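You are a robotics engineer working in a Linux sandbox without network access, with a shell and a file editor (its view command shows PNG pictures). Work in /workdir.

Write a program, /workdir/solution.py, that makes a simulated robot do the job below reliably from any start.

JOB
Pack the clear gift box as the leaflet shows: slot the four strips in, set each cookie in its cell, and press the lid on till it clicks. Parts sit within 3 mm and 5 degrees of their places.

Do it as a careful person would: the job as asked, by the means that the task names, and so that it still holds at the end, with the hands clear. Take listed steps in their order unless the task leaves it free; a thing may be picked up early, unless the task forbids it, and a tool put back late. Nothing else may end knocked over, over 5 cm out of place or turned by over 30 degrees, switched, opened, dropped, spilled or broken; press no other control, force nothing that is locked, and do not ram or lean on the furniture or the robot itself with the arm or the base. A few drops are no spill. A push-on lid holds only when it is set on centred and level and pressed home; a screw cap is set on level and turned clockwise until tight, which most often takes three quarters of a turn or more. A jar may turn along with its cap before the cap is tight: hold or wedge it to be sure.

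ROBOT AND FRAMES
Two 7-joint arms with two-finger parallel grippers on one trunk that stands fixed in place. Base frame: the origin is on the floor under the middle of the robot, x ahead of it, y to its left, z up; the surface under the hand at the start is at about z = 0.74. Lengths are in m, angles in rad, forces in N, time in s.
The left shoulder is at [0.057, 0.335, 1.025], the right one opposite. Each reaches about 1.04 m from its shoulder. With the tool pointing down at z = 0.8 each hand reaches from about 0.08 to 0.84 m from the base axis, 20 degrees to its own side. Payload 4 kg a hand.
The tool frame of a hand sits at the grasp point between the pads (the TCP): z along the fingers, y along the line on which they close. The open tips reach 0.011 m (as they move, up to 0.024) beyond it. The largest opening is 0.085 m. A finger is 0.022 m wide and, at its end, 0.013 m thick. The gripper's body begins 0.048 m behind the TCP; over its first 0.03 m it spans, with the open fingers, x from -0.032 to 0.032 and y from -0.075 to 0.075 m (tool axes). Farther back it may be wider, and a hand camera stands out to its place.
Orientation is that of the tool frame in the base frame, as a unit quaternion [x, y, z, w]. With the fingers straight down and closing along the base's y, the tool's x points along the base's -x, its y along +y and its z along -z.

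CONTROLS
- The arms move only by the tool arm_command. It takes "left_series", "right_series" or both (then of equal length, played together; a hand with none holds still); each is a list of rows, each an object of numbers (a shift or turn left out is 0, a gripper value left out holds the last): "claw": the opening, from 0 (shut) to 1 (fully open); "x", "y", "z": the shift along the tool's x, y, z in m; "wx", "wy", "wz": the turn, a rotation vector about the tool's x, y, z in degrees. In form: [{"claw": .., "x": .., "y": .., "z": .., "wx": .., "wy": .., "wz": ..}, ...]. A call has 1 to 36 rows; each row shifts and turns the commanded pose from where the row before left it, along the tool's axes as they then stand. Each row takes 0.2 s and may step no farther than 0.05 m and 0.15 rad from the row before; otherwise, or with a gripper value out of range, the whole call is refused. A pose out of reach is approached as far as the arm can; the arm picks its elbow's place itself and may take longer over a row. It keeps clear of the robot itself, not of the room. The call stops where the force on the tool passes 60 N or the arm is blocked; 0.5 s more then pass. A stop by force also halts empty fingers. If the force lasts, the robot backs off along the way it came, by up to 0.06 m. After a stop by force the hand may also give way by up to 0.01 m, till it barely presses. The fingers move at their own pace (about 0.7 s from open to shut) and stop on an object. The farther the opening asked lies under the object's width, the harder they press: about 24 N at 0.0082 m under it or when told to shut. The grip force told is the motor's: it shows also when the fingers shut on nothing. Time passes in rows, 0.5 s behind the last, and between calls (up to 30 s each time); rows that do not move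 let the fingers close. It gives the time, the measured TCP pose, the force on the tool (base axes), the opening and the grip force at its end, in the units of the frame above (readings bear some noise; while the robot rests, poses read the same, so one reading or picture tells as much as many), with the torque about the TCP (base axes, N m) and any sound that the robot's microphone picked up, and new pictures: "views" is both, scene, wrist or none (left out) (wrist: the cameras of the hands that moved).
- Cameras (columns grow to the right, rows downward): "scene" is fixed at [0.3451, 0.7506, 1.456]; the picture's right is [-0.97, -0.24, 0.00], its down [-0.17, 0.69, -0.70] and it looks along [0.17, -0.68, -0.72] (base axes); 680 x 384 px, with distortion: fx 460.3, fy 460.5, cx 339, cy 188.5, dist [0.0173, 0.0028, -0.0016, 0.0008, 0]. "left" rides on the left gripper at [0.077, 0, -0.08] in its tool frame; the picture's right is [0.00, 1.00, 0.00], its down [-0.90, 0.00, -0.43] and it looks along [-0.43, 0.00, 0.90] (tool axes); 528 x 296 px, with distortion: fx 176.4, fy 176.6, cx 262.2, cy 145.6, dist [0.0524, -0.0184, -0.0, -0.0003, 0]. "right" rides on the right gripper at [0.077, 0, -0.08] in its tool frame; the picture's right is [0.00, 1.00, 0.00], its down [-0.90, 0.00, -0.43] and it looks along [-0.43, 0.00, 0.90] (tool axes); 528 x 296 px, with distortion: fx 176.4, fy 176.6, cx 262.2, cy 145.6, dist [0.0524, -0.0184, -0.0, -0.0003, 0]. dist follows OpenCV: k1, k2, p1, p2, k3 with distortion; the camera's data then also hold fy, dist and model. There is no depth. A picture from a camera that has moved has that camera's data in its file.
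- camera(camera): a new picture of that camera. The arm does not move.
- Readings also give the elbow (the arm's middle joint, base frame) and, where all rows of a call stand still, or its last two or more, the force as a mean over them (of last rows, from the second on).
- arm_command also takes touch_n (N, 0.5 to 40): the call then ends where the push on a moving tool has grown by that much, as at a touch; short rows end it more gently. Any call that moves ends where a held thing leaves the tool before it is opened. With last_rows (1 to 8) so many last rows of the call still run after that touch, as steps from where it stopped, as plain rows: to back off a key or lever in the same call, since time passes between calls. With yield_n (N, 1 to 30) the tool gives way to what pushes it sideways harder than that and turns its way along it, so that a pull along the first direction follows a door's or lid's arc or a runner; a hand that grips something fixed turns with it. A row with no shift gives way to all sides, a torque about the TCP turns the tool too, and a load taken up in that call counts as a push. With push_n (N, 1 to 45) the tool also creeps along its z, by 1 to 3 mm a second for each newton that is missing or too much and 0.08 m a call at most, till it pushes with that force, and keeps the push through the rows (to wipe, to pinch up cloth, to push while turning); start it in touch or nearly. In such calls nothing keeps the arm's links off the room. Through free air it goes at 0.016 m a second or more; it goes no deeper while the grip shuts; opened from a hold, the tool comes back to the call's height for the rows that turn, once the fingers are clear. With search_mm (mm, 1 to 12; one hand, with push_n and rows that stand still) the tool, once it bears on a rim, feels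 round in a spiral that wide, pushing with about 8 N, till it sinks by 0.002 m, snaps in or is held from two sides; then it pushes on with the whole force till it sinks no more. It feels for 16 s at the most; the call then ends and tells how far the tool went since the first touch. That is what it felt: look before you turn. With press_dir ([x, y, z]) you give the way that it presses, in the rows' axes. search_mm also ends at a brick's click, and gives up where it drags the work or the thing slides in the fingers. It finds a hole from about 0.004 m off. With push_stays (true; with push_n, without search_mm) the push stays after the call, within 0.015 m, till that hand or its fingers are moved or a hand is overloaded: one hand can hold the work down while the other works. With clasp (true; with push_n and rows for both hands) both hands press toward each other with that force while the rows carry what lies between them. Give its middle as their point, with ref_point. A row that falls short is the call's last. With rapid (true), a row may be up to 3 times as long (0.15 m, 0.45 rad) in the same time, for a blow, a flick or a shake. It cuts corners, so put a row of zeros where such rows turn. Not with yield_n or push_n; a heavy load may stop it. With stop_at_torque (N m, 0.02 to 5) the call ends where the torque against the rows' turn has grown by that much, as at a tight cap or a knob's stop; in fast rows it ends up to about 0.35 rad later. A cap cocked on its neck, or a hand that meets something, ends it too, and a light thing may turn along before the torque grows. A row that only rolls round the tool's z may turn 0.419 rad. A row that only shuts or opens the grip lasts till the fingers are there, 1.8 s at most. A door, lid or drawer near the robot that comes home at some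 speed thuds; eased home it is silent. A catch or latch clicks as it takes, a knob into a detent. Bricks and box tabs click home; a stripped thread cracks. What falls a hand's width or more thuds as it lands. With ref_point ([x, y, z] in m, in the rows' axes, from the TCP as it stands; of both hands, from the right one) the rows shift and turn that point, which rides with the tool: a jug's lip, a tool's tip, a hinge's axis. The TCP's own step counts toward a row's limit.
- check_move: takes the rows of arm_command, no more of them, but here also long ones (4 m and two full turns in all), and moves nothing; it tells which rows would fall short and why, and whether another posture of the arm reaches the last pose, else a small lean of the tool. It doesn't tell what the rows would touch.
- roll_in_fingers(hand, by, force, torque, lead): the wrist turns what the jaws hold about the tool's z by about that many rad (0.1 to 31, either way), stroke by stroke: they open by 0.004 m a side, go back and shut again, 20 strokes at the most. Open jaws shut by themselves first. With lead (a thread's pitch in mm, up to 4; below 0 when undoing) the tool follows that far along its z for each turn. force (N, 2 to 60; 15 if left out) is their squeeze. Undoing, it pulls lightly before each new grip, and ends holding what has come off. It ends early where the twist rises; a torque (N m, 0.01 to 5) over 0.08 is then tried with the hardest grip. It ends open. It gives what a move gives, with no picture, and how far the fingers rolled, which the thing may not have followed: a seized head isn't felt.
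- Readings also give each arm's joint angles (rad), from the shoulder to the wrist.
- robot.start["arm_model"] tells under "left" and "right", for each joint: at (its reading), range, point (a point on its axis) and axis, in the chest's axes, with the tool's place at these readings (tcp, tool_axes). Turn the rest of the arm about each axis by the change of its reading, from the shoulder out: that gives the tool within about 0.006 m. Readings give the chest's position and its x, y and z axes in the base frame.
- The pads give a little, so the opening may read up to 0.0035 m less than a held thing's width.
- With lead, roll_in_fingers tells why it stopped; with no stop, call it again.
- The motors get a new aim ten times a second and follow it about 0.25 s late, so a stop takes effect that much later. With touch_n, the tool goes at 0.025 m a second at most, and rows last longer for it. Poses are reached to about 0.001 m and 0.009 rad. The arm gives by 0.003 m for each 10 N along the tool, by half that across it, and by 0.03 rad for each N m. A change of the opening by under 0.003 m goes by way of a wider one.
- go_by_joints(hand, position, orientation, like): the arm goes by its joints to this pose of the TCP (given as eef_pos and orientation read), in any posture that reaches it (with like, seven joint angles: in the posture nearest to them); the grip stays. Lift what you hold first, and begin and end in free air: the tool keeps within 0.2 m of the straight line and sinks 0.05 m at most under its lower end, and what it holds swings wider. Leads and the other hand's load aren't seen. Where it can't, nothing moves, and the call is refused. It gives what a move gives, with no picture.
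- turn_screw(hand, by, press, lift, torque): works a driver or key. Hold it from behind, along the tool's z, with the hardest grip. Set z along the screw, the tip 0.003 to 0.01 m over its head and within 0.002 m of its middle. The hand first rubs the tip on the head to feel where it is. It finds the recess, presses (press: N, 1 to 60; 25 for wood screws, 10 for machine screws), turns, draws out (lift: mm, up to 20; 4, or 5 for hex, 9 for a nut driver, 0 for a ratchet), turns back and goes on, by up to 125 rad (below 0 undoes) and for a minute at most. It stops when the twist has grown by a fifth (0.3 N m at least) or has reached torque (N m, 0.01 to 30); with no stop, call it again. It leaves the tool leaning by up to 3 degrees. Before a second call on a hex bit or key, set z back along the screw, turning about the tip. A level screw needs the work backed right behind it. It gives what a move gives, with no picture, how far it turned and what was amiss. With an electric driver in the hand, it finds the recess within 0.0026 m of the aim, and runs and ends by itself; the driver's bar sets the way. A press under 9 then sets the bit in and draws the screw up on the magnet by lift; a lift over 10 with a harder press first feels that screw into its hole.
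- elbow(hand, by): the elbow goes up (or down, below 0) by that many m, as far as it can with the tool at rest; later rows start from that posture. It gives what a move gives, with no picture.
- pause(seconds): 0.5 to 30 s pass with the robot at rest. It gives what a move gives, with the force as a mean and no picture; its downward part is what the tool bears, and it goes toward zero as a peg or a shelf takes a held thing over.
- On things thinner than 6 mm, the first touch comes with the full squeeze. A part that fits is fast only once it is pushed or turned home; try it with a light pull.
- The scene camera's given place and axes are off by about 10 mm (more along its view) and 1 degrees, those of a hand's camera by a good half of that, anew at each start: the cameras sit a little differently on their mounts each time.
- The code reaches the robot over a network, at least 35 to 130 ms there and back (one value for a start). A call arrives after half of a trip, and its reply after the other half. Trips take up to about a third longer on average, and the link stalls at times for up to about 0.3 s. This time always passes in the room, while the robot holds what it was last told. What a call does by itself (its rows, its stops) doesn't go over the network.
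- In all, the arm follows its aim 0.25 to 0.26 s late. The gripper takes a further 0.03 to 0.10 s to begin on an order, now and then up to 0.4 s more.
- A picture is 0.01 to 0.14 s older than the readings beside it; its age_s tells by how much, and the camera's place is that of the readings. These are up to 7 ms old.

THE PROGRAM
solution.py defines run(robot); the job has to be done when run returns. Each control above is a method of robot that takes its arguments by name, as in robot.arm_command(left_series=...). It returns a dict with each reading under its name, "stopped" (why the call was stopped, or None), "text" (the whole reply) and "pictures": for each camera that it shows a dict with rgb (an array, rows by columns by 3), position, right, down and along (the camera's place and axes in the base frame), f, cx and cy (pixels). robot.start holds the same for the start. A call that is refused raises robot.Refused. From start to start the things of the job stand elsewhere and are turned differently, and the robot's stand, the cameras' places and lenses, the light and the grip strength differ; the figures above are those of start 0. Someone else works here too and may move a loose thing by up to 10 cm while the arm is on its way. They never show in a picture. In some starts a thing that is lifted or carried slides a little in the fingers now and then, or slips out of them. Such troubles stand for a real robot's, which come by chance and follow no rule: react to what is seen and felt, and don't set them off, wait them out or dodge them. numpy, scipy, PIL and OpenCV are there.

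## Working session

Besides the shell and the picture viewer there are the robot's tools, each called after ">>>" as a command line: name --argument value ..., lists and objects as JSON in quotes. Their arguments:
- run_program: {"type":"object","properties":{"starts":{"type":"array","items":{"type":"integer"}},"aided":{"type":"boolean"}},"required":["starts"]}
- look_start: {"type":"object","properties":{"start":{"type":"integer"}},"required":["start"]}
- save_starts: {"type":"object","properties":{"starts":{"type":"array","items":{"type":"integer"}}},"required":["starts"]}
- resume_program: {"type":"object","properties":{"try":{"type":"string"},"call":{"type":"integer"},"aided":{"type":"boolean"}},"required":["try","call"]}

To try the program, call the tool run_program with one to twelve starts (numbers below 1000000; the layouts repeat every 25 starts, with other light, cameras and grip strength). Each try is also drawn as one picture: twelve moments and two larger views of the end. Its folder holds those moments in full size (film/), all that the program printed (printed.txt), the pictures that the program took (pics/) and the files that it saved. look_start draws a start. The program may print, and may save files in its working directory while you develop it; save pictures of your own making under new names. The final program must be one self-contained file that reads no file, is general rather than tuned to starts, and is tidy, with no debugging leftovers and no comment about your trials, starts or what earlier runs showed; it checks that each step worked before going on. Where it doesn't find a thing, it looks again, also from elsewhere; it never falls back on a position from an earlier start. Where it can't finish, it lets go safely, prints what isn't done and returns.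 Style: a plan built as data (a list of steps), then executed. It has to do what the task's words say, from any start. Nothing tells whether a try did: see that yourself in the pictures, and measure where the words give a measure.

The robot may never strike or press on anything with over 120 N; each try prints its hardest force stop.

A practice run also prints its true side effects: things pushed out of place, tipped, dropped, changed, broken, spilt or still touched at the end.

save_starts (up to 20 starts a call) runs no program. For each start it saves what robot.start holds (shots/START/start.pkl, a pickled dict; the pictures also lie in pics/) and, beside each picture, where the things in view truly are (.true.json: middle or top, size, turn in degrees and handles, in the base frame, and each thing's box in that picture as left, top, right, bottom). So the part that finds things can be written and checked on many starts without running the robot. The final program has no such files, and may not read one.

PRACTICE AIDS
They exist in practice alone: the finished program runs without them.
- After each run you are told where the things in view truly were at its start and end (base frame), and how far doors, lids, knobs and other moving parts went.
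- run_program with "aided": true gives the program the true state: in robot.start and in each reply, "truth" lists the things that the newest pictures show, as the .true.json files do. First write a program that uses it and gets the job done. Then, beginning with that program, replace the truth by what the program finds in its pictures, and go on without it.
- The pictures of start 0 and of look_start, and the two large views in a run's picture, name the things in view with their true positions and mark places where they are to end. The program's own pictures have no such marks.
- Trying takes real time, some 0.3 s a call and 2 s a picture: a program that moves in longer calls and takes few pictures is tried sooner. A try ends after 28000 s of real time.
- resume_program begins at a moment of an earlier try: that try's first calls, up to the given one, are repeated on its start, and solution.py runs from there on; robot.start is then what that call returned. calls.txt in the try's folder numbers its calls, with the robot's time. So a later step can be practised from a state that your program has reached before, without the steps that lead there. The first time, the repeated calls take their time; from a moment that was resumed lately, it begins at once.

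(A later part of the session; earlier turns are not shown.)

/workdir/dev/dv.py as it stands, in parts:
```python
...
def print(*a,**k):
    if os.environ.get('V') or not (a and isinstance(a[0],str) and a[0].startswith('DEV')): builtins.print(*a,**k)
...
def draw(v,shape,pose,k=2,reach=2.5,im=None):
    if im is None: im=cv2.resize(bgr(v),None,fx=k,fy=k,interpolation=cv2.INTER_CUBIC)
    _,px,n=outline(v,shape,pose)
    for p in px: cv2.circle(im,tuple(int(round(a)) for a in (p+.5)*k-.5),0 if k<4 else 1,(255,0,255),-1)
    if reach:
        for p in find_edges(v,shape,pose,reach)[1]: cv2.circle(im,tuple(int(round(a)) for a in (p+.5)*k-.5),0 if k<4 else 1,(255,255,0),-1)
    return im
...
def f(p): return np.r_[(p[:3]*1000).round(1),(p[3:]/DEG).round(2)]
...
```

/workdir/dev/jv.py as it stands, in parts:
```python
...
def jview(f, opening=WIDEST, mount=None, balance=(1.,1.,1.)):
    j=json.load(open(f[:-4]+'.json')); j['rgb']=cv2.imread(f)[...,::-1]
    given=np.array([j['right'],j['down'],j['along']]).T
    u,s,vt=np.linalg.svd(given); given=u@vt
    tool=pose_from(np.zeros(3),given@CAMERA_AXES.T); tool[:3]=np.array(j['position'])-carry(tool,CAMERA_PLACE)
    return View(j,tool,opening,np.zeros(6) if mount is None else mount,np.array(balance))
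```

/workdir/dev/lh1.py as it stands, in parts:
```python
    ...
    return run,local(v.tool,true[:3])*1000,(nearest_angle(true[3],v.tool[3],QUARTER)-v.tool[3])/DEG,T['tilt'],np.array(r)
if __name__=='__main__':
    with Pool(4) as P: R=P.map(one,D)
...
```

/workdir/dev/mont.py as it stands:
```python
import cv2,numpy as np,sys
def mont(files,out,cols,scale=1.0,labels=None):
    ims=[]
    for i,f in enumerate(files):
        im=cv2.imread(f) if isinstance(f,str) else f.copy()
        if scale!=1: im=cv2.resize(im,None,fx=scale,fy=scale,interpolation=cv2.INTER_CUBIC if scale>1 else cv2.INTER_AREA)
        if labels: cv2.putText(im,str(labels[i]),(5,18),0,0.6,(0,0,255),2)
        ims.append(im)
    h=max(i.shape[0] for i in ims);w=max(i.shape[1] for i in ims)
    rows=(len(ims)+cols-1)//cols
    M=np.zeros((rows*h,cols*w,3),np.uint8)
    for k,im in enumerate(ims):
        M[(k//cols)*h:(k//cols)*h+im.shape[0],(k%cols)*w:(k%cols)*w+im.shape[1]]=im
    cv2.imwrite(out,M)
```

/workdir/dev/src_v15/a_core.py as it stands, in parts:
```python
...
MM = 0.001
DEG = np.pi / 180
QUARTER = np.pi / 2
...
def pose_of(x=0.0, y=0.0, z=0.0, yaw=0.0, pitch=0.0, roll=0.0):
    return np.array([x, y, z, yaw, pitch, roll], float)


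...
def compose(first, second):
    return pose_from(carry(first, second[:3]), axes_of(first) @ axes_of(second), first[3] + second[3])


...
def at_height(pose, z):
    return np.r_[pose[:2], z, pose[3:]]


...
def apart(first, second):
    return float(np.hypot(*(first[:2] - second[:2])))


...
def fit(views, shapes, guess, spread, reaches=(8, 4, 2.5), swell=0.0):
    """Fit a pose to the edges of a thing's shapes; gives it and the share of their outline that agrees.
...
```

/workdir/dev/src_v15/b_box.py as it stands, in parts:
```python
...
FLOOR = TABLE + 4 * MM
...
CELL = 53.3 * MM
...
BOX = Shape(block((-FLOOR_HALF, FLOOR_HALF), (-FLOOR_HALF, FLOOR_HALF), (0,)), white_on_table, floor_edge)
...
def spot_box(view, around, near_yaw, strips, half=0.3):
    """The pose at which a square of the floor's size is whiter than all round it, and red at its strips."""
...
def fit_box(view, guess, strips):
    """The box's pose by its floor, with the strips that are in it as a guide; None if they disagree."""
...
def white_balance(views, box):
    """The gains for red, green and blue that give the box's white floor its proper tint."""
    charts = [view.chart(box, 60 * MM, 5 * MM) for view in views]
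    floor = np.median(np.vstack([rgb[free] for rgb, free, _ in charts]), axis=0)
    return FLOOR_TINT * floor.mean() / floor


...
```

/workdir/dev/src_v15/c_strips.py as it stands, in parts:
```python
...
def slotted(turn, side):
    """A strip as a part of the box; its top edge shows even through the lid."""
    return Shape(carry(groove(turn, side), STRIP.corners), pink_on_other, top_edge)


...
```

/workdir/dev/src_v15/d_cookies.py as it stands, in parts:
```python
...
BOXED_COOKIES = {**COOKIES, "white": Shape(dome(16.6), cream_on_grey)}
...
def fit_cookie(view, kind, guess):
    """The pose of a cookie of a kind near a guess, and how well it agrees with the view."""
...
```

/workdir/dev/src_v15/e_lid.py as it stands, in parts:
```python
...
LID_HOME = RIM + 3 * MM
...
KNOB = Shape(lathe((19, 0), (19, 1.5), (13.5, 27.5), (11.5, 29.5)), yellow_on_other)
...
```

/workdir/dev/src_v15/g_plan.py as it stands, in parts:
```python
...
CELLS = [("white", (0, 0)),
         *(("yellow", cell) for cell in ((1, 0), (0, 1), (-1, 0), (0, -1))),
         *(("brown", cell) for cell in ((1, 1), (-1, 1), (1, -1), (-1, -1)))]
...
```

```bash
cd /workdir; cat runs/063_start559/printed.txt; tail -80 runs/063_start559/calls.txt | cut -c1-200; cat dev/jv.py dev/dv.py dev/l542b.py
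```

```text
press the lid on: the box has shifted
press the lid on: the box has shifted
The box is packed and shut.
262 602.8 s arm_command
263 602.9 s camera
264 606.0 s arm_command
265 606.1 s camera
266 609.7 s arm_command
267 611.0 s arm_command
268 613.4 s arm_command
269 617.6 s arm_command
270 617.8 s camera
271 621.5 s arm_command
272 624.8 s arm_command
273 625.8 s arm_command
274 628.2 s arm_command
275 630.9 s arm_command
276 631.0 s camera
277 633.5 s arm_command
278 633.6 s camera
279 636.7 s arm_command
280 636.8 s camera
281 639.3 s arm_command
282 639.4 s camera
283 642.5 s arm_command
284 642.6 s camera
285 645.1 s arm_command
286 645.2 s camera
287 651.6 s arm_command
288 651.8 s camera
289 654.6 s arm_command
290 654.7 s camera
291 658.2 s arm_command
292 658.3 s camera
293 661.4 s arm_command
294 661.6 s camera
295 665.1 s arm_command
296 666.4 s arm_command
297 668.8 s arm_command
298 673.0 s arm_command
299 673.2 s camera
300 676.9 s arm_command
301 680.6 s arm_command
302 681.6 s arm_command
303 684.1 s arm_command
304 686.7 s arm_command
305 686.9 s camera
306 689.3 s arm_command
307 689.5 s camera
308 692.5 s arm_command
309 692.6 s camera
310 695.3 s arm_command
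311 695.4 s camera
312 698.5 s arm_command
313 698.6 s camera
314 701.3 s arm_command
315 701.4 s camera
316 708.3 s arm_command
317 708.5 s camera
318 712.9 s arm_command
319 716.4 s arm_command
320 719.0 s arm_command
321 721.6 s arm_command
322 724.1 s arm_command
323 724.2 s camera
324 727.1 s arm_command
325 727.3 s camera
326 730.6 s arm_command
327 730.8 s camera
328 734.3 s arm_command
329 734.4 s camera
330 738.0 s arm_command
331 739.0 s arm_command
332 741.5 s arm_command
333 745.7 s arm_command
334 745.8 s camera
335 748.5 s arm_command
336 752.2 s arm_command
337 755.7 s arm_command
338 756.8 s arm_command
339 759.0 s arm_command
340 761.7 s arm_command
341 761.8 s camera
from dv import *
import glob, json
def jview(f, opening=WIDEST, mount=None, balance=(1.,1.,1.)):
    j=json.load(open(f[:-4]+'.json')); j['rgb']=cv2.imread(f)[...,::-1]
    given=np.array([j['right'],j['down'],j['along']]).T
    u,s,vt=np.linalg.svd(given); given=u@vt
    tool=pose_from(np.zeros(3),given@CAMERA_AXES.T); tool[:3]=np.array(j['position'])-carry(tool,CAMERA_PLACE)
    return View(j,tool,opening,np.zeros(6) if mount is None else mount,np.array(balance))
import sys,glob,pickle,time
src=''.join(open(f).read() for f in sorted(glob.glob('/workdir/dev/src/*.py')))
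import builtins,os
def print(*a,**k):
    if os.environ.get('V') or not (a and isinstance(a[0],str) and a[0].startswith('DEV')): builtins.print(*a,**k)
exec(compile(src,'src','exec'))
from mont import mont
np.set_printoptions(precision=4,suppress=True,linewidth=200)
def oldview(l,mount=np.zeros(6)):
    pic=l['pic'];given=np.array([pic['right'],pic['down'],pic['along']]).T
    tool=pose_from(l['p'],given@CAMERA_AXES.T)
    tool[:3]=pic['position']-axes_of(tool)@CAMERA_PLACE
    return View(pic,tool,l['w'],mount)
def oldmount(y):
    return np.r_[CAMERA_AXES@y[:3],CAMERA_AXES@y[3:6]]
def bgr(v): return np.uint8(np.clip(v.rgb[:,:,::-1],0,255)).copy()
def draw(v,shape,pose,k=2,reach=2.5,im=None):
    if im is None: im=cv2.resize(bgr(v),None,fx=k,fy=k,interpolation=cv2.INTER_CUBIC)
    _,px,n=outline(v,shape,pose)
    for p in px: cv2.circle(im,tuple(int(round(a)) for a in (p+.5)*k-.5),0 if k<4 else 1,(255,0,255),-1)
    if reach:
        for p in find_edges(v,shape,pose,reach)[1]: cv2.circle(im,tuple(int(round(a)) for a in (p+.5)*k-.5),0 if k<4 else 1,(255,255,0),-1)
    return im
def load(run):
    d=pickle.load(open(glob.glob(f'/workdir/runs/{run}/log.pkl')[0],'rb'))
    V=[]
    for l in d['views']:
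        if np.ndim(l['pic']['rgb'])<3: l['pic']['rgb']=cv2.imdecode(l['pic']['rgb'],1)
        v=View(l['pic'],l['tool'],l['opening'],l['mount'],l.get('balance',np.ones(3)));v.l=l;V.append(v)
    return V,d['calls']
def f(p): return np.r_[(p[:3]*1000).round(1),(p[3:]/DEG).round(2)]
def calls(C,a,b,hand='left'):
    prev=None
    for i,(n,k,r) in enumerate(C):
        if hand+'_eef_pos' not in r: 
            if a<=i+1<=b: print(i+1,n)
            continue
        R=Rotation.from_quat(r[hand+'_orientation']).as_matrix();p=np.array(r[hand+'_eef_pos'])
        if a<=i+1<=b and prev is not None:
            q,Q=prev[0].copy(),prev[1].copy()
            for row in k.get(hand+'_series',[]):
                q=q+Q@[row.get(c,0) for c in 'xyz'];Q=Q@Rotation.from_rotvec(np.radians([row.get(c,0) for c in('wx','wy','wz')])).as_matrix()
            print(i+1,n,len(k.get(hand+'_series',[])),'t',r['time'],'p',(p*1000).round(1),'asked',((q-prev[0])*1000).round(1),'err',((p-q)*1000).round(1),np.degrees(Rotation.from_matrix(R@Q.T).as_rotvec()).round(2),'F',r[hand+'_wrist_force'],r[hand+'_wrist_torque'],r[hand+'_grip_width'],(r['stopped'] or '')[:40])
        prev=p,R
def moves(C,skip=0.0015):
    """print whenever a truth entry appears at a place not seen before"""
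    seen={}
    for i,(n,k,r) in enumerate(C):
        for t in r.get('truth') or []:
            c=np.array(t['centre']);L=seen.setdefault(t['name'],[])
            if not any(np.linalg.norm(c-o)<skip for o in L):
                if i>8 and any(w in t['name'] for w in('cookie','strip','box','lid')): print(i+1,t['name'][:12],t['centre'],t['yaw'],t['tilt'],end=' | ')
                L.append(c)
    print()
from dv import *
from jv import jview
R='/workdir/runs/060_start542/pics/'
L=sorted(g for g in glob.glob(R+'*_left.png') if '000_' not in g)
print([g[-12:-9] for g in L[:12]])
views=[jview(g) for g in L[1:8]]
box=pose_of(0.548,0.077,FLOOR,-3*DEG)
box,a=fit(views,[BOX],box,[0.02,0.02,0.002,0.1,0,0]+[0.01]*3+[0.015]*3,reaches=(45,30,18,9,4,2.5),swell=1.3)
m=views[0].mount; print(f(box),a,m*1000)
S=[slotted(t,s) for t in (QUARTER,0.0) for s in (1,-1)]
for n in ('360_left',):
    v=jview(R+n+'.png',mount=m); b=fit_box(v,box,S); print(n,f(b))
v=jview(R+'364_left.png',0.045,mount=m)
lid=pose_of(0.526,0.294,LID_TOP,v.tool[3]); k,a=fit([v],[KNOB],lid,[0.005,0.005,0,0,0,0],(10,5,2.5),swell=1.3); l,a2=fit([v],[LID],k,[0.002,0.002,0,0.05,0,0],(6,4,2.5)); print('pick',f(k),a,f(l),a2)
for n in ('369_left','379_left','391_left','401_left'):
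    v=jview(R+n+'.png',0.027,mount=m)
    lid,a=fit([v],[LID],compose(v.tool,LID_HELD),[0.005,0.002,0.003,0.03,0.03,0])
    bb,ab=fit([v],S,b,[0.005,0.005,0,0.05,0,0],(4,2.5))
    print(n,'held',f(compose(inverse(v.tool),lid)),round(a,2),'lid',f(lid),'box',f(bb),round(ab,2))
    p,s=turn_lid(v,compose(v.tool,LID_HELD)); lid,a=fit([v],[LID],p,[0.005,0.002,0.003,0.03,0.03,0])
    print('     turned',f(compose(inverse(v.tool),p))[3],round(s,2),f(compose(inverse(v.tool),lid)),round(a,2))
```

```bash
cd /workdir; sed -n 320,400p runs/063_start559/calls.txt | cut -c1-100 | paste - - - ; cat > dev/l559.py <<'E'
from dv import *
from jv import jview
R='/workdir/runs/063_start559/pics/'
L=sorted(g for g in glob.glob(R+'*_left.png') if '000_' not in g)
print([g[-12:-9] for g in L[:12]])
v=jview(L[0]); box=spot_box(v,v.eye,0,[]); print(f(box))
for k in (1,2):
    views=[jview(g) for g in L[k:k+7]]
    b,a=fit(views,[BOX],box,[0.02,0.02,0.002,0.1,0,0]+[0.01]*3+[0.015]*3,reaches=(45,30,18,9,4,2.5),swell=1.3)
    print(k,f(b),a,views[0].mount*1000)
ims=[cv2.imread(g) for g in L[-21:]]
for im,g in zip(ims,L[-21:]): cv2.putText(im,g[-12:-9],(5,20),0,0.7,(0,0,255),2)
cv2.imwrite('m1.png',np.vstack([np.hstack(ims[i:i+3]) for i in range(0,21,3)]))
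E
cd dev; python l559.py
```

```text
320 719.0 s arm_command	321 721.6 s arm_command	322 724.1 s arm_command
323 724.2 s camera	324 727.1 s arm_command	325 727.3 s camera
326 730.6 s arm_command	327 730.8 s camera	328 734.3 s arm_command
329 734.4 s camera	330 738.0 s arm_command	331 739.0 s arm_command
332 741.5 s arm_command	333 745.7 s arm_command	334 745.8 s camera
335 748.5 s arm_command	336 752.2 s arm_command	337 755.7 s arm_command
338 756.8 s arm_command	339 759.0 s arm_command	340 761.7 s arm_command
341 761.8 s camera		
['032', '035', '037', '040', '042', '045', '047', '050', '052', '055', '057', '064']
[509.   150.5  744.    -8.65  -0.     0.  ]
1 [499.2  151.2  743.9   -8.48  -0.     0.  ] 0.9881539980256664 [-1.4242  6.1953  5.6247  9.0295 -3.0468  7.1044]
2 [499.2  151.2  744.    -8.48  -0.     0.  ] 0.987667009249743 [-1.5047  6.1959  5.6101  8.902  -3.5666  7.2299]
```

View /workdir/dev/m1.png

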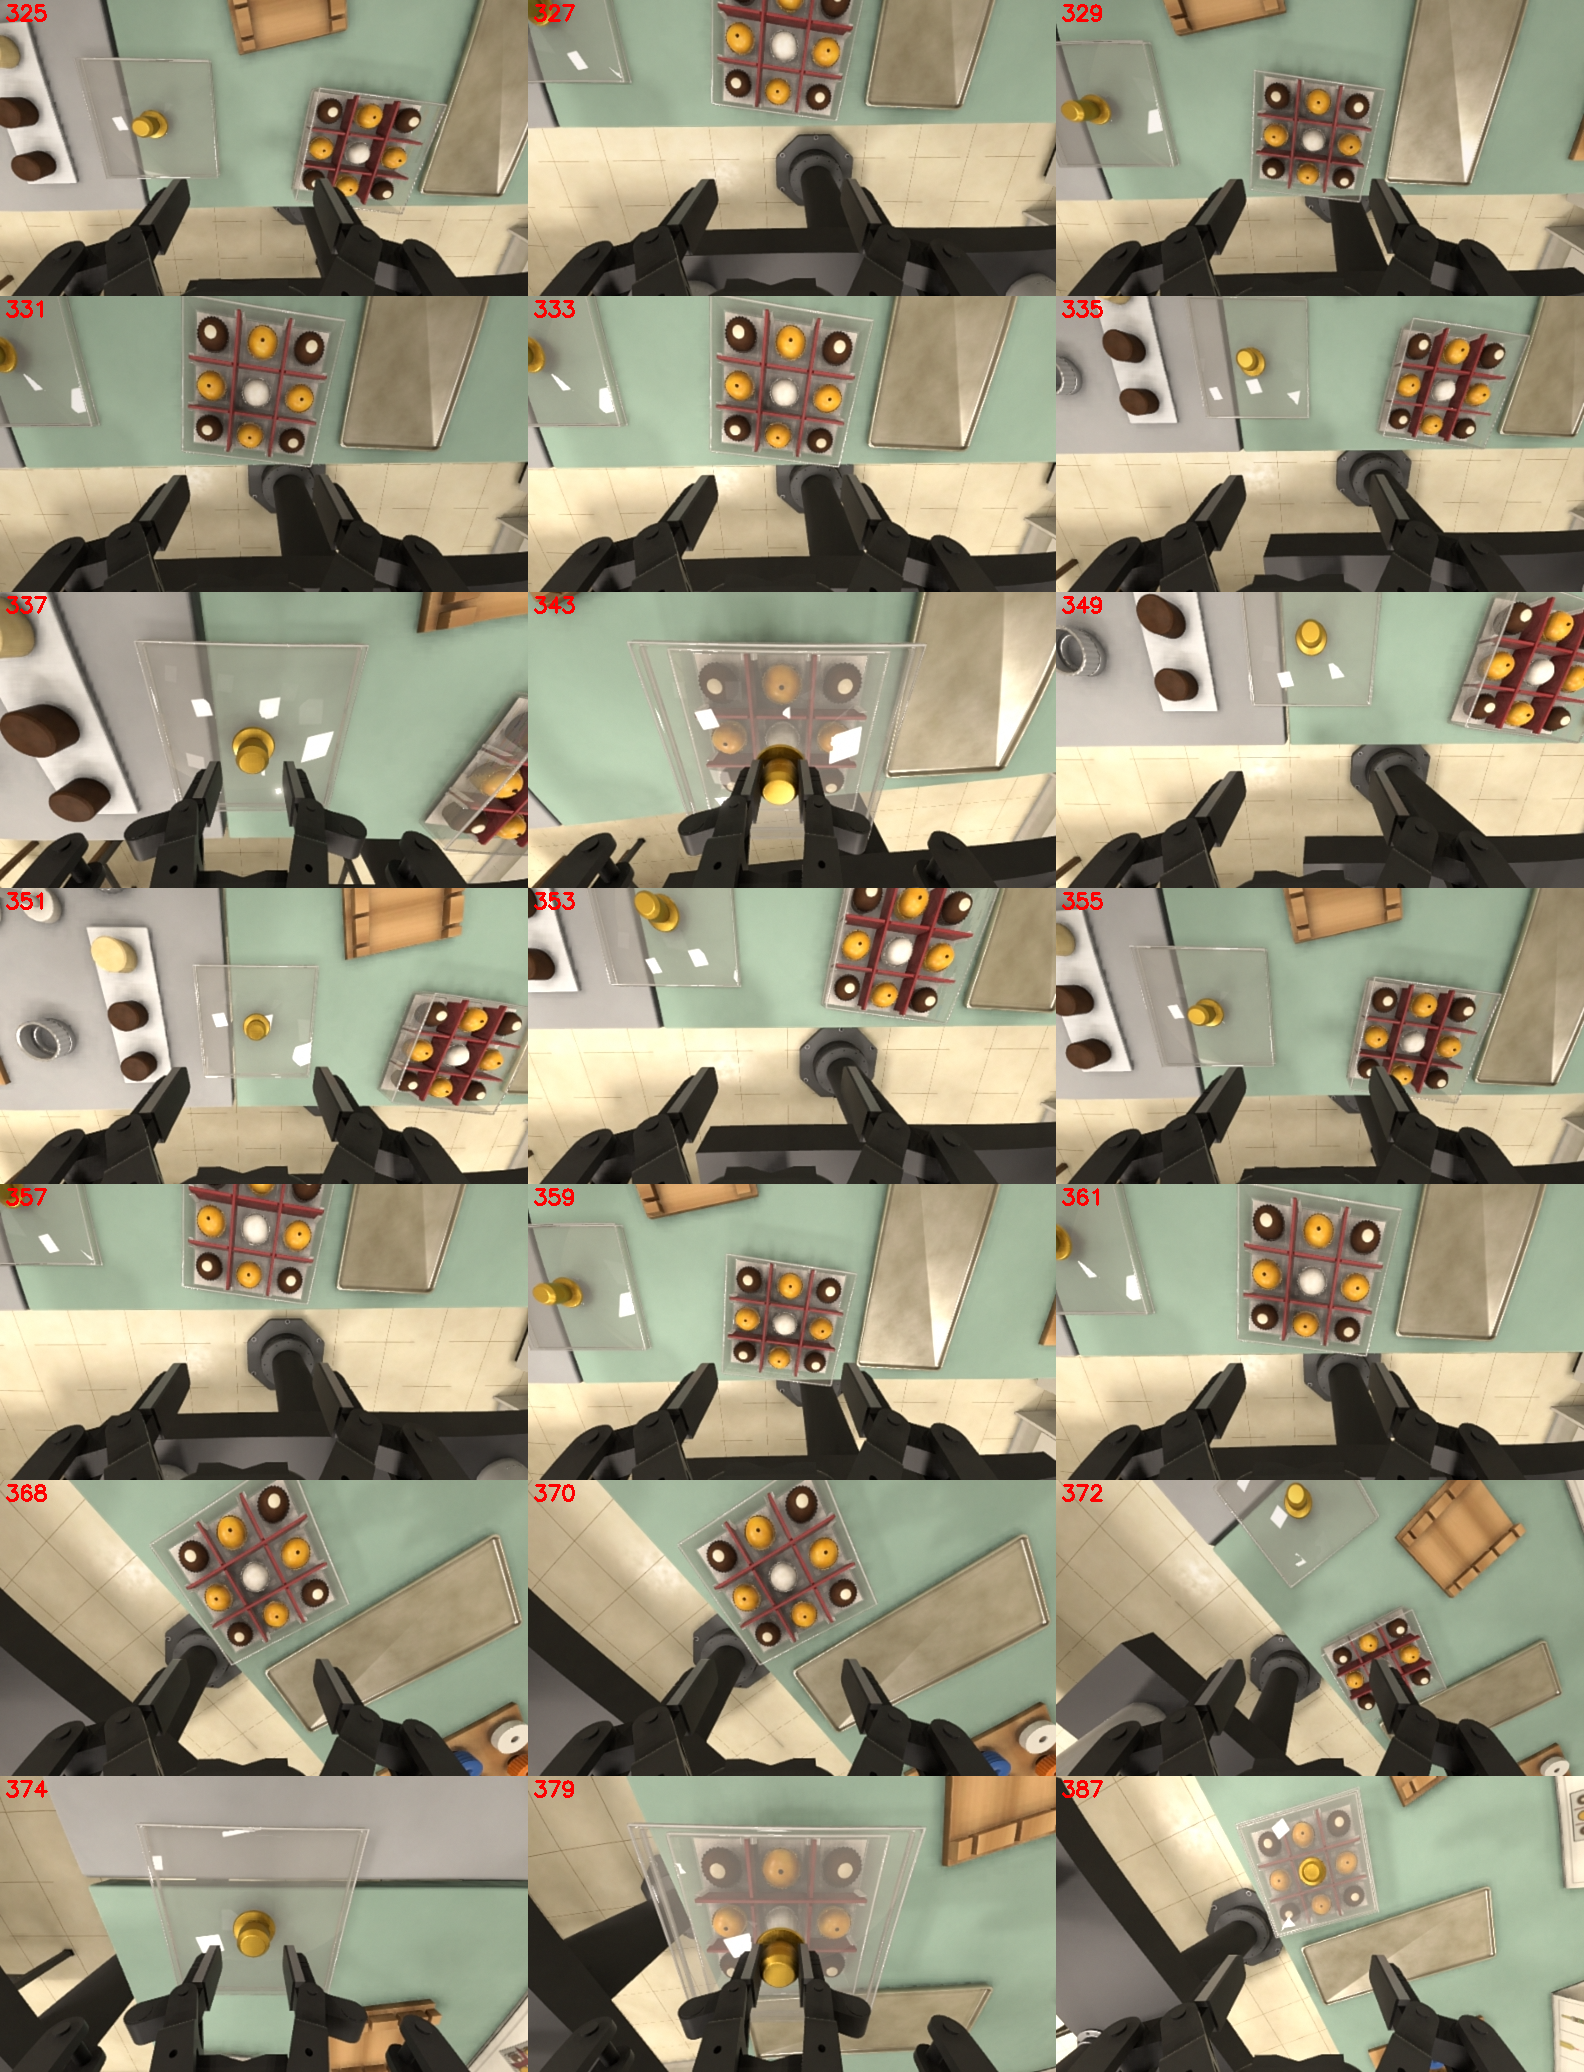

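```bash
cd /workdir/dev; cat > l559b.py <<'E'
from dv import *
from jv import jview
R='/workdir/runs/063_start559/pics/'
L=sorted(g for g in glob.glob(R+'*_left.png') if '000_' not in g)
box=pose_of(0.4992,0.1512,FLOOR,-8.5*DEG)
views=[jview(g) for g in L[1:8]]
b,a=fit(views,[BOX],box,[0.02,0.02,0.002,0.1,0,0]+[0.01]*3+[0.015]*3,reaches=(45,30,18,9,4,2.5),swell=1.3)
m=views[0].mount; bal=white_balance(views,b)
S=[slotted(t,s) for t in (QUARTER,0.0) for s in (1,-1)]
ims=[]
for n0,n1 in (('302','312'),('333','343'),('370','379')):
    b=fit_box(jview(R+n0+'_left.png',mount=m,balance=bal),box,S); print(n0,f(b))
    v=jview(R+n1+'_left.png',0.027,mount=m,balance=bal)
    bb,ab=fit([v],S,b,[0.005,0.005,0,0.05,0,0],(4,2.5)); print('  ',n1,f(bb),round(ab,2),apart(bb,b)*1000)
    im=None
    for s in S: im=draw(v,s,bb,k=4,im=im)
    ims.append(im[150:900,600:1450])
cv2.imwrite('m1.png',np.hstack(ims))
v=jview(R+'370_left.png',mount=m,balance=bal)
for kind,cell in CELLS:
    seat=compose(b,pose_of(*np.array(cell)*CELL)); c,a=fit_cookie(v,kind,seat)
    c=fit([v],[BOXED_COOKIES[kind]],c,[0.002,0.002,0,0,0,0],(3,2.5))[0]
    print('  ',kind,cell,'%.1f mm  %.2f'%(apart(c,seat)*1000,a))
E
python l559b.py
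```

```text
302 [500.8  151.2  744.    -8.34  -0.     0.  ]
   312 [499.9  151.5  744.    -8.34  -0.     0.  ] 0.7 0.9418284210494974
333 [500.6  151.3  744.    -8.21  -0.     0.  ]
   343 [499.8  151.3  744.    -8.34  -0.     0.  ] 0.71 0.8898863327234409
370 [500.5  151.6  744.    -8.31  -0.     0.  ]
   379 [500.7  150.4  744.    -8.16  -0.     0.  ] 0.9 1.1913605485092766
   white (0, 0) 0.7 mm  0.87
   yellow (1, 0) 0.8 mm  1.00
   yellow (0, 1) 0.4 mm  1.00
   yellow (-1, 0) 0.2 mm  1.00
   yellow (0, -1) 1.1 mm  1.00
   brown (1, 1) 0.9 mm  1.00
   brown (-1, 1) 1.8 mm  1.00
   brown (1, -1) 1.4 mm  1.00
   brown (-1, -1) 0.9 mm  1.00
```

View /workdir/dev/m1.png

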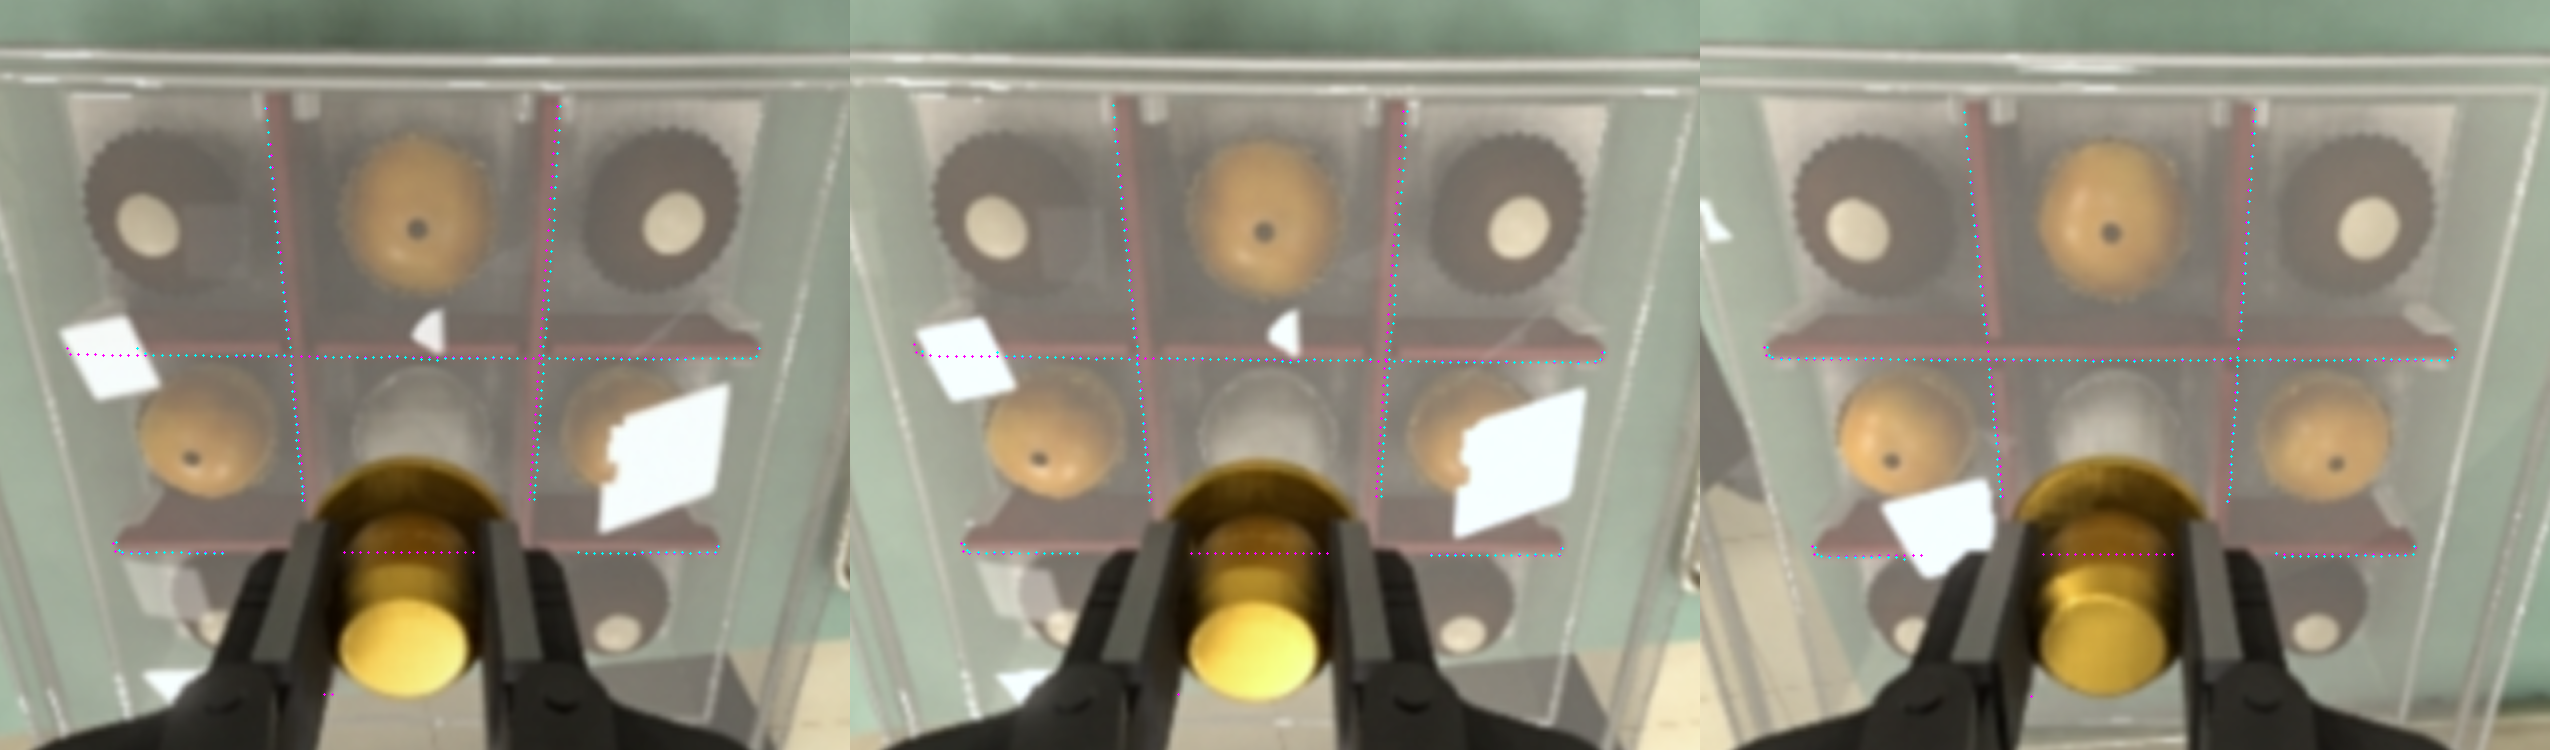

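```bash
cd /workdir/dev; ls -d ../runs/*_start5[0-9][0-9] | tr '\n' ' '; nproc; cat > through.py <<'E'
from dv import *
from jv import jview
import json
from multiprocessing import Pool
S=[slotted(t,s) for t in (QUARTER,0.0) for s in (1,-1)]
def one(d):
    try:
        L=sorted((g for g in glob.glob(d+'/pics/*_left.png') if '/000_' not in g),key=lambda g:int(g.split('/')[-1].split('_')[0]))
        best=None
        for k in (1,2,3):
            v=jview(L[k-1]); box=spot_box(v,v.eye,0,[])
            if box is None: continue
            views=[jview(g) for g in L[k:k+7]]
            b,a=fit(views,[BOX],box,[0.02,0.02,0.002,0.1,0,0]+[0.01]*3+[0.015]*3,reaches=(45,30,18,9,4,2.5),swell=1.3)
            if best is None or a>best[0]: best=a,views[0].mount,white_balance(views,b),b
            if a>0.9: break
        a,m,bal,b0=best
        # last open-box view
        for g in L[-5:-9:-1]:
            v=jview(g,mount=m,balance=bal); b=spot_box(v,v.eye,b0[3],S)
            if b is not None and apart(b,v.eye)<0.03: break
        b=fit_box(v,at_height(b,b0[2]),S)
        offs=[]
        for kind,cell in CELLS:
            seat=compose(b,pose_of(*np.array(cell)*CELL)); c,ac=fit_cookie(v,kind,seat)
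            c=fit([v],[BOXED_COOKIES[kind]],c,[0.002,0.002,0,0,0,0],(3,2.5))[0]
            offs.append(apart(c,seat)*1000)
        w=jview(L[-2],0.027,mount=m,balance=bal)
        bb,ab=fit([w],S,b,[0.005,0.005,0,0.05,0,0],(4,2.5))
        rng=np.random.default_rng(0); wrong=[]
        for sh in [(6,0),(0,6),(10,0),(0,10),(53,0),(0,53),(-53,0),(0,-53),(20,20),(30,1),(1,30)]:
            g=compose(b,pose_of(*np.array(sh)*MM)); q,aq=fit([w],S,g,[0.005,0.005,0,0.05,0,0],(4,2.5))
            wrong.append(aq if apart(q,g)<3.5*MM else 0)
        e=jview(L[-1],mount=m,balance=bal)
        knob,ak=fit([e],[KNOB],at_height(b,LID_HOME+b0[2]-FLOOR),[0.005,0.005,0,0,0,0],swell=1.3)
        return '%s cal %.2f thru %.2f %.1fmm wrong %s | cookies max %.1f white %.1f | knob %.1f %.2f'%(d[-12:],a,ab,apart(bb,b)*1000,np.round(sorted(wrong)[-3:],2),max(offs),offs[0],apart(knob,b)*1000,ak)
    except Exception as e: return d[-12:]+' '+repr(e)
if __name__=='__main__':
    ds=sorted(sum((glob.glob('/workdir/runs/'+p) for p in sys.argv[1:]),[]))
    with Pool(4) as p:
        for r in p.imap(one,ds): builtins.print(r)
E
OMP_NUM_THREADS=1 timeout 550 python through.py '*_start5[0-9][0-9]'
```

```text
../runs/044_start500 ../runs/044_start501 ../runs/044_start502 ../runs/044_start503 ../runs/044_start504 ../runs/044_start505 ../runs/044_start506 ../runs/044_start507 ../runs/044_start508 ../runs/044_start509 ../runs/044_start510 ../runs/044_start511 ../runs/045_start512 ../runs/045_start513 ../runs/045_start514 ../runs/045_start515 ../runs/045_start516 ../runs/045_start517 ../runs/045_start518 ../runs/045_start519 ../runs/045_start520 ../runs/045_start521 ../runs/045_start522 ../runs/045_start523 ../runs/046_start513 ../runs/054_start513 ../runs/055_start524 ../runs/055_start525 ../runs/055_start526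 ../runs/055_start527 ../runs/055_start528 ../runs/055_start529 ../runs/055_start530 ../runs/055_start531 ../runs/055_start532 ../runs/055_start533 ../runs/055_start534 ../runs/055_start535 ../runs/060_start536 ../runs/060_start537 ../runs/060_start538 ../runs/060_start539 ../runs/060_start540 ../runs/060_start541 ../runs/060_start542 ../runs/060_start543 ../runs/060_start544 ../runs/060_start545 ../runs/060_start546 ../runs/060_start547 ../runs/061_start542 ../runs/062_start542 ../runs/063_start548 ../runs/063_start549 ../runs/063_start550 ../runs/063_start551 ../runs/063_start552 ../runs/063_start553 ../runs/063_start554 ../runs/063_start555 ../runs/063_start556 ../runs/063_start557 ../runs/063_start558 ../runs/063_start559 2
044_start500 cal 0.99 thru 0.89 0.4mm wrong [0.44 0.49 0.53] | cookies max 1.5 white 1.1 | knob 0.2 1.00
044_start501 cal 0.99 thru 0.90 0.7mm wrong [0.44 0.46 0.52] | cookies max 1.5 white 0.8 | knob 0.2 1.00
044_start502 cal 0.99 thru 0.89 1.6mm wrong [0.47 0.54 0.55] | cookies max 1.4 white 0.7 | knob 0.7 1.00
044_start503 cal 1.00 thru 0.89 1.6mm wrong [0.46 0.46 0.54] | cookies max 1.9 white 1.3 | knob 0.5 1.00
044_start504 cal 0.99 thru 0.89 0.9mm wrong [0.48 0.49 0.56] | cookies max 1.4 white 0.8 | knob 0.9 1.00
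044_start505 cal 0.99 thru 0.90 0.6mm wrong [0.48 0.55 0.59] | cookies max 1.3 white 0.6 | knob 0.3 1.00
044_start506 cal 0.98 thru 0.89 0.4mm wrong [0.45 0.51 0.55] | cookies max 2.0 white 0.6 | knob 1.7 0.69
044_start507 cal 0.99 thru 0.88 0.7mm wrong [0.42 0.46 0.56] | cookies max 1.2 white 0.9 | knob 1.8 0.98
044_start508 cal 0.99 thru 0.89 1.0mm wrong [0.47 0.52 0.56] | cookies max 1.5 white 1.4 | knob 0.5 1.00
044_start509 cal 0.99 thru 0.90 0.9mm wrong [0.48 0.56 0.56] | cookies max 1.4 white 0.4 | knob 0.5 1.00
044_start510 cal 0.99 thru 0.89 0.7mm wrong [0.49 0.51 0.55] | cookies max 1.6 white 0.7 | knob 0.8 1.00
044_start511 cal 0.99 thru 0.87 0.4mm wrong [0.43 0.46 0.56] | cookies max 1.6 white 1.5 | knob 1.2 1.00
045_start512 cal 0.98 thru 0.86 0.1mm wrong [0.47 0.53 0.54] | cookies max 1.3 white 0.8 | knob 0.9 1.00
045_start513 cal 0.98 thru 0.87 0.4mm wrong [0.46 0.48 0.55] | cookies max 1.4 white 0.4 | knob 1.1 0.81
045_start514 cal 0.98 thru 0.89 0.2mm wrong [0.47 0.48 0.51] | cookies max 1.7 white 0.2 | knob 0.5 1.00
045_start515 cal 0.99 thru 0.85 1.2mm wrong [0.45 0.48 0.56] | cookies max 1.6 white 1.2 | knob 1.9 1.00
045_start516 cal 0.98 thru 0.89 0.6mm wrong [0.44 0.48 0.54] | cookies max 1.6 white 0.4 | knob 1.0 0.98
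045_start517 cal 0.99 thru 0.89 0.8mm wrong [0.48 0.49 0.57] | cookies max 1.0 white 0.9 | knob 1.6 1.00
045_start518 cal 0.98 thru 0.89 0.2mm wrong [0.44 0.45 0.58] | cookies max 1.5 white 0.7 | knob 0.9 1.00
045_start519 cal 0.99 thru 0.86 1.1mm wrong [0.46 0.53 0.55] | cookies max 1.5 white 0.6 | knob 1.6 1.00
045_start520 cal 0.99 thru 0.88 0.5mm wrong [0.46 0.47 0.57] | cookies max 1.3 white 0.7 | knob 1.4 1.00
045_start521 cal 0.98 thru 0.89 1.1mm wrong [0.48 0.54 0.61] | cookies max 1.4 white 0.7 | knob 0.2 1.00
045_start522 cal 0.98 thru 0.90 0.6mm wrong [0.48 0.56 0.57] | cookies max 1.4 white 0.8 | knob 0.7 1.00
045_start523 cal 0.99 thru 0.89 0.5mm wrong [0.47 0.49 0.57] | cookies max 1.3 white 0.6 | knob 0.7 1.00
046_start513 cal 0.97 thru 0.89 0.8mm wrong [0.46 0.47 0.53] | cookies max 1.8 white 1.2 | knob 0.9 0.81
054_start513 cal 0.97 thru 0.88 0.6mm wrong [0.44 0.48 0.54] | cookies max 1.7 white 0.8 | knob 1.4 0.81
055_start524 cal 0.99 thru 0.88 1.1mm wrong [0.47 0.48 0.52] | cookies max 1.1 white 1.1 | knob 0.4 0.98
055_start525 cal 0.99 thru 0.90 0.8mm wrong [0.49 0.5  0.57] | cookies max 1.0 white 0.3 | knob 0.8 0.98
055_start526 cal 0.99 thru 0.87 0.5mm wrong [0.46 0.49 0.59] | cookies max 1.3 white 1.3 | knob 0.9 1.00
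055_start527 cal 0.99 thru 0.89 0.7mm wrong [0.46 0.49 0.58] | cookies max 1.7 white 1.7 | knob 0.9 1.00
055_start528 TypeError("'NoneType' object is not subscriptable")
055_start529 cal 0.99 thru 0.88 1.1mm wrong [0.48 0.51 0.55] | cookies max 1.4 white 0.3 | knob 1.3 1.00
055_start530 cal 0.98 thru 0.85 0.6mm wrong [0.45 0.47 0.57] | cookies max 2.2 white 2.2 | knob 1.1 1.00
055_start531 cal 1.00 thru 0.87 1.0mm wrong [0.43 0.43 0.54] | cookies max 1.6 white 0.5 | knob 0.3 1.00
055_start532 cal 0.99 thru 0.86 1.0mm wrong [0.47 0.49 0.54] | cookies max 1.7 white 1.2 | knob 1.3 1.00
055_start533 cal 0.98 thru 0.90 0.7mm wrong [0.48 0.52 0.57] | cookies max 1.6 white 1.6 | knob 1.0 1.00
055_start534 cal 0.98 thru 0.82 0.9mm wrong [0.42 0.47 0.53] | cookies max 1.5 white 0.7 | knob 5.1 0.70
055_start535 cal 0.98 thru 0.87 1.7mm wrong [0.45 0.52 0.54] | cookies max 1.6 white 1.6 | knob 2.4 0.64
060_start536 cal 0.99 thru 0.88 0.9mm wrong [0.45 0.51 0.56] | cookies max 1.8 white 1.8 | knob 0.3 0.90
060_start537 cal 0.98 thru 0.90 0.4mm wrong [0.49 0.49 0.56] | cookies max 1.4 white 0.2 | knob 0.3 1.00
060_start538 cal 0.97 thru 0.85 0.8mm wrong [0.43 0.47 0.58] | cookies max 1.7 white 1.4 | knob 1.0 1.00
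060_start539 cal 0.99 thru 0.87 0.5mm wrong [0.47 0.51 0.56] | cookies max 1.6 white 1.0 | knob 0.9 0.98
060_start540 cal 1.00 thru 0.88 1.1mm wrong [0.47 0.49 0.53] | cookies max 1.0 white 0.9 | knob 0.8 1.00
060_start541 cal 0.98 thru 0.89 0.7mm wrong [0.45 0.52 0.56] | cookies max 1.7 white 0.5 | knob 1.1 1.00
060_start542 cal 0.98 thru 0.87 2.2mm wrong [0.47 0.5  0.56] | cookies max 1.3 white 1.1 | knob 4.8 0.62
060_start543 cal 0.99 thru 0.89 1.6mm wrong [0.45 0.49 0.5 ] | cookies max 1.6 white 1.1 | knob 2.7 1.00
060_start544 cal 0.99 thru 0.90 0.6mm wrong [0.46 0.49 0.57] | cookies max 1.7 white 1.7 | knob 0.9 1.00
060_start545 cal 1.00 thru 0.89 0.9mm wrong [0.46 0.48 0.53] | cookies max 1.4 white 0.4 | knob 1.1 1.00
060_start546 cal 1.00 thru 0.89 0.2mm wrong [0.48 0.55 0.56] | cookies max 1.5 white 0.4 | knob 0.2 0.90
060_start547 cal 0.99 thru 0.89 0.6mm wrong [0.44 0.47 0.59] | cookies max 2.0 white 1.7 | knob 1.5 1.00
061_start542 cal 0.99 thru 0.30 2.5mm wrong [0.2  0.25 0.3 ] | cookies max 7.9 white 1.9 | knob 13.9 0.15
062_start542 cal 0.99 thru 0.87 0.6mm wrong [0.48 0.49 0.57] | cookies max 1.7 white 1.2 | knob 1.4 1.00
063_start548 cal 0.99 thru 0.89 0.6mm wrong [0.44 0.51 0.56] | cookies max 2.0 white 1.0 | knob 0.9 1.00
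063_start549 cal 0.99 thru 0.87 1.1mm wrong [0.48 0.49 0.57] | cookies max 1.2 white 0.7 | knob 1.2 1.00
063_start550 cal 1.00 thru 0.89 1.1mm wrong [0.47 0.48 0.57] | cookies max 1.8 white 1.2 | knob 0.1 1.00
063_start551 cal 0.98 thru 0.84 0.9mm wrong [0.45 0.47 0.58] | cookies max 1.2 white 0.8 | knob 1.0 0.98
063_start552 cal 0.97 thru 0.89 0.8mm wrong [0.46 0.5  0.51] | cookies max 1.7 white 0.1 | knob 0.5 0.90
063_start553 cal 0.99 thru 0.90 1.0mm wrong [0.49 0.53 0.55] | cookies max 1.6 white 1.2 | knob 0.6 1.00
063_start554 cal 0.98 thru 0.85 1.4mm wrong [0.47 0.5  0.54] | cookies max 1.9 white 0.8 | knob 1.3 1.00
063_start555 cal 0.99 thru 0.89 0.6mm wrong [0.47 0.52 0.57] | cookies max 1.4 white 1.4 | knob 0.7 1.00
063_start556 cal 0.99 thru 0.89 0.4mm wrong [0.46 0.5  0.57] | cookies max 1.4 white 0.7 | knob 1.1 1.00
063_start557 cal 0.99 thru 0.86 1.1mm wrong [0.49 0.52 0.55] | cookies max 1.3 white 1.3 | knob 1.3 1.00
063_start558 cal 0.99 thru 0.87 0.9mm wrong [0.47 0.47 0.58] | cookies max 1.7 white 1.2 | knob 0.4 1.00
063_start559 cal 0.99 thru 0.90 1.2mm wrong [0.45 0.45 0.49] | cookies max 1.7 white 0.8 | knob 1.0 0.88
```

```bash
cd /workdir/dev; cat ../runs/063_start554/printed.txt; cat > l554.py <<'E'
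from dv import *
from jv import jview
R='/workdir/runs/063_start554/pics/'
L=sorted(g for g in glob.glob(R+'*_left.png') if '000_' not in g)
v=jview(L[0]); box=spot_box(v,v.eye,0,[])
views=[jview(g) for g in L[1:8]]
b,a=fit(views,[BOX],box,[0.02,0.02,0.002,0.1,0,0]+[0.01]*3+[0.015]*3,reaches=(45,30,18,9,4,2.5),swell=1.3)
m=views[0].mount; bal=white_balance(views,b); print(f(b),a)
ims=[cv2.imread(g) for g in L[-18:]]
for im,g in zip(ims,L[-18:]): cv2.putText(im,g[-12:-9],(5,20),0,0.7,(0,0,255),2)
cv2.imwrite('m1.png',np.vstack([np.hstack(ims[i:i+3]) for i in range(0,18,3)]))
pickle.dump((m,bal,b),open('/tmp/m554.pkl','wb'))
E
python l554.py
```

```text
set a brown cookie in cell (-1, 1): the brown cookie is no longer where it was seen
press the lid on: the lid rests on the rim
The box is packed and shut.
[373.2   55.2  743.6  -22.84  -0.     0.  ] 0.9810379241516967
```

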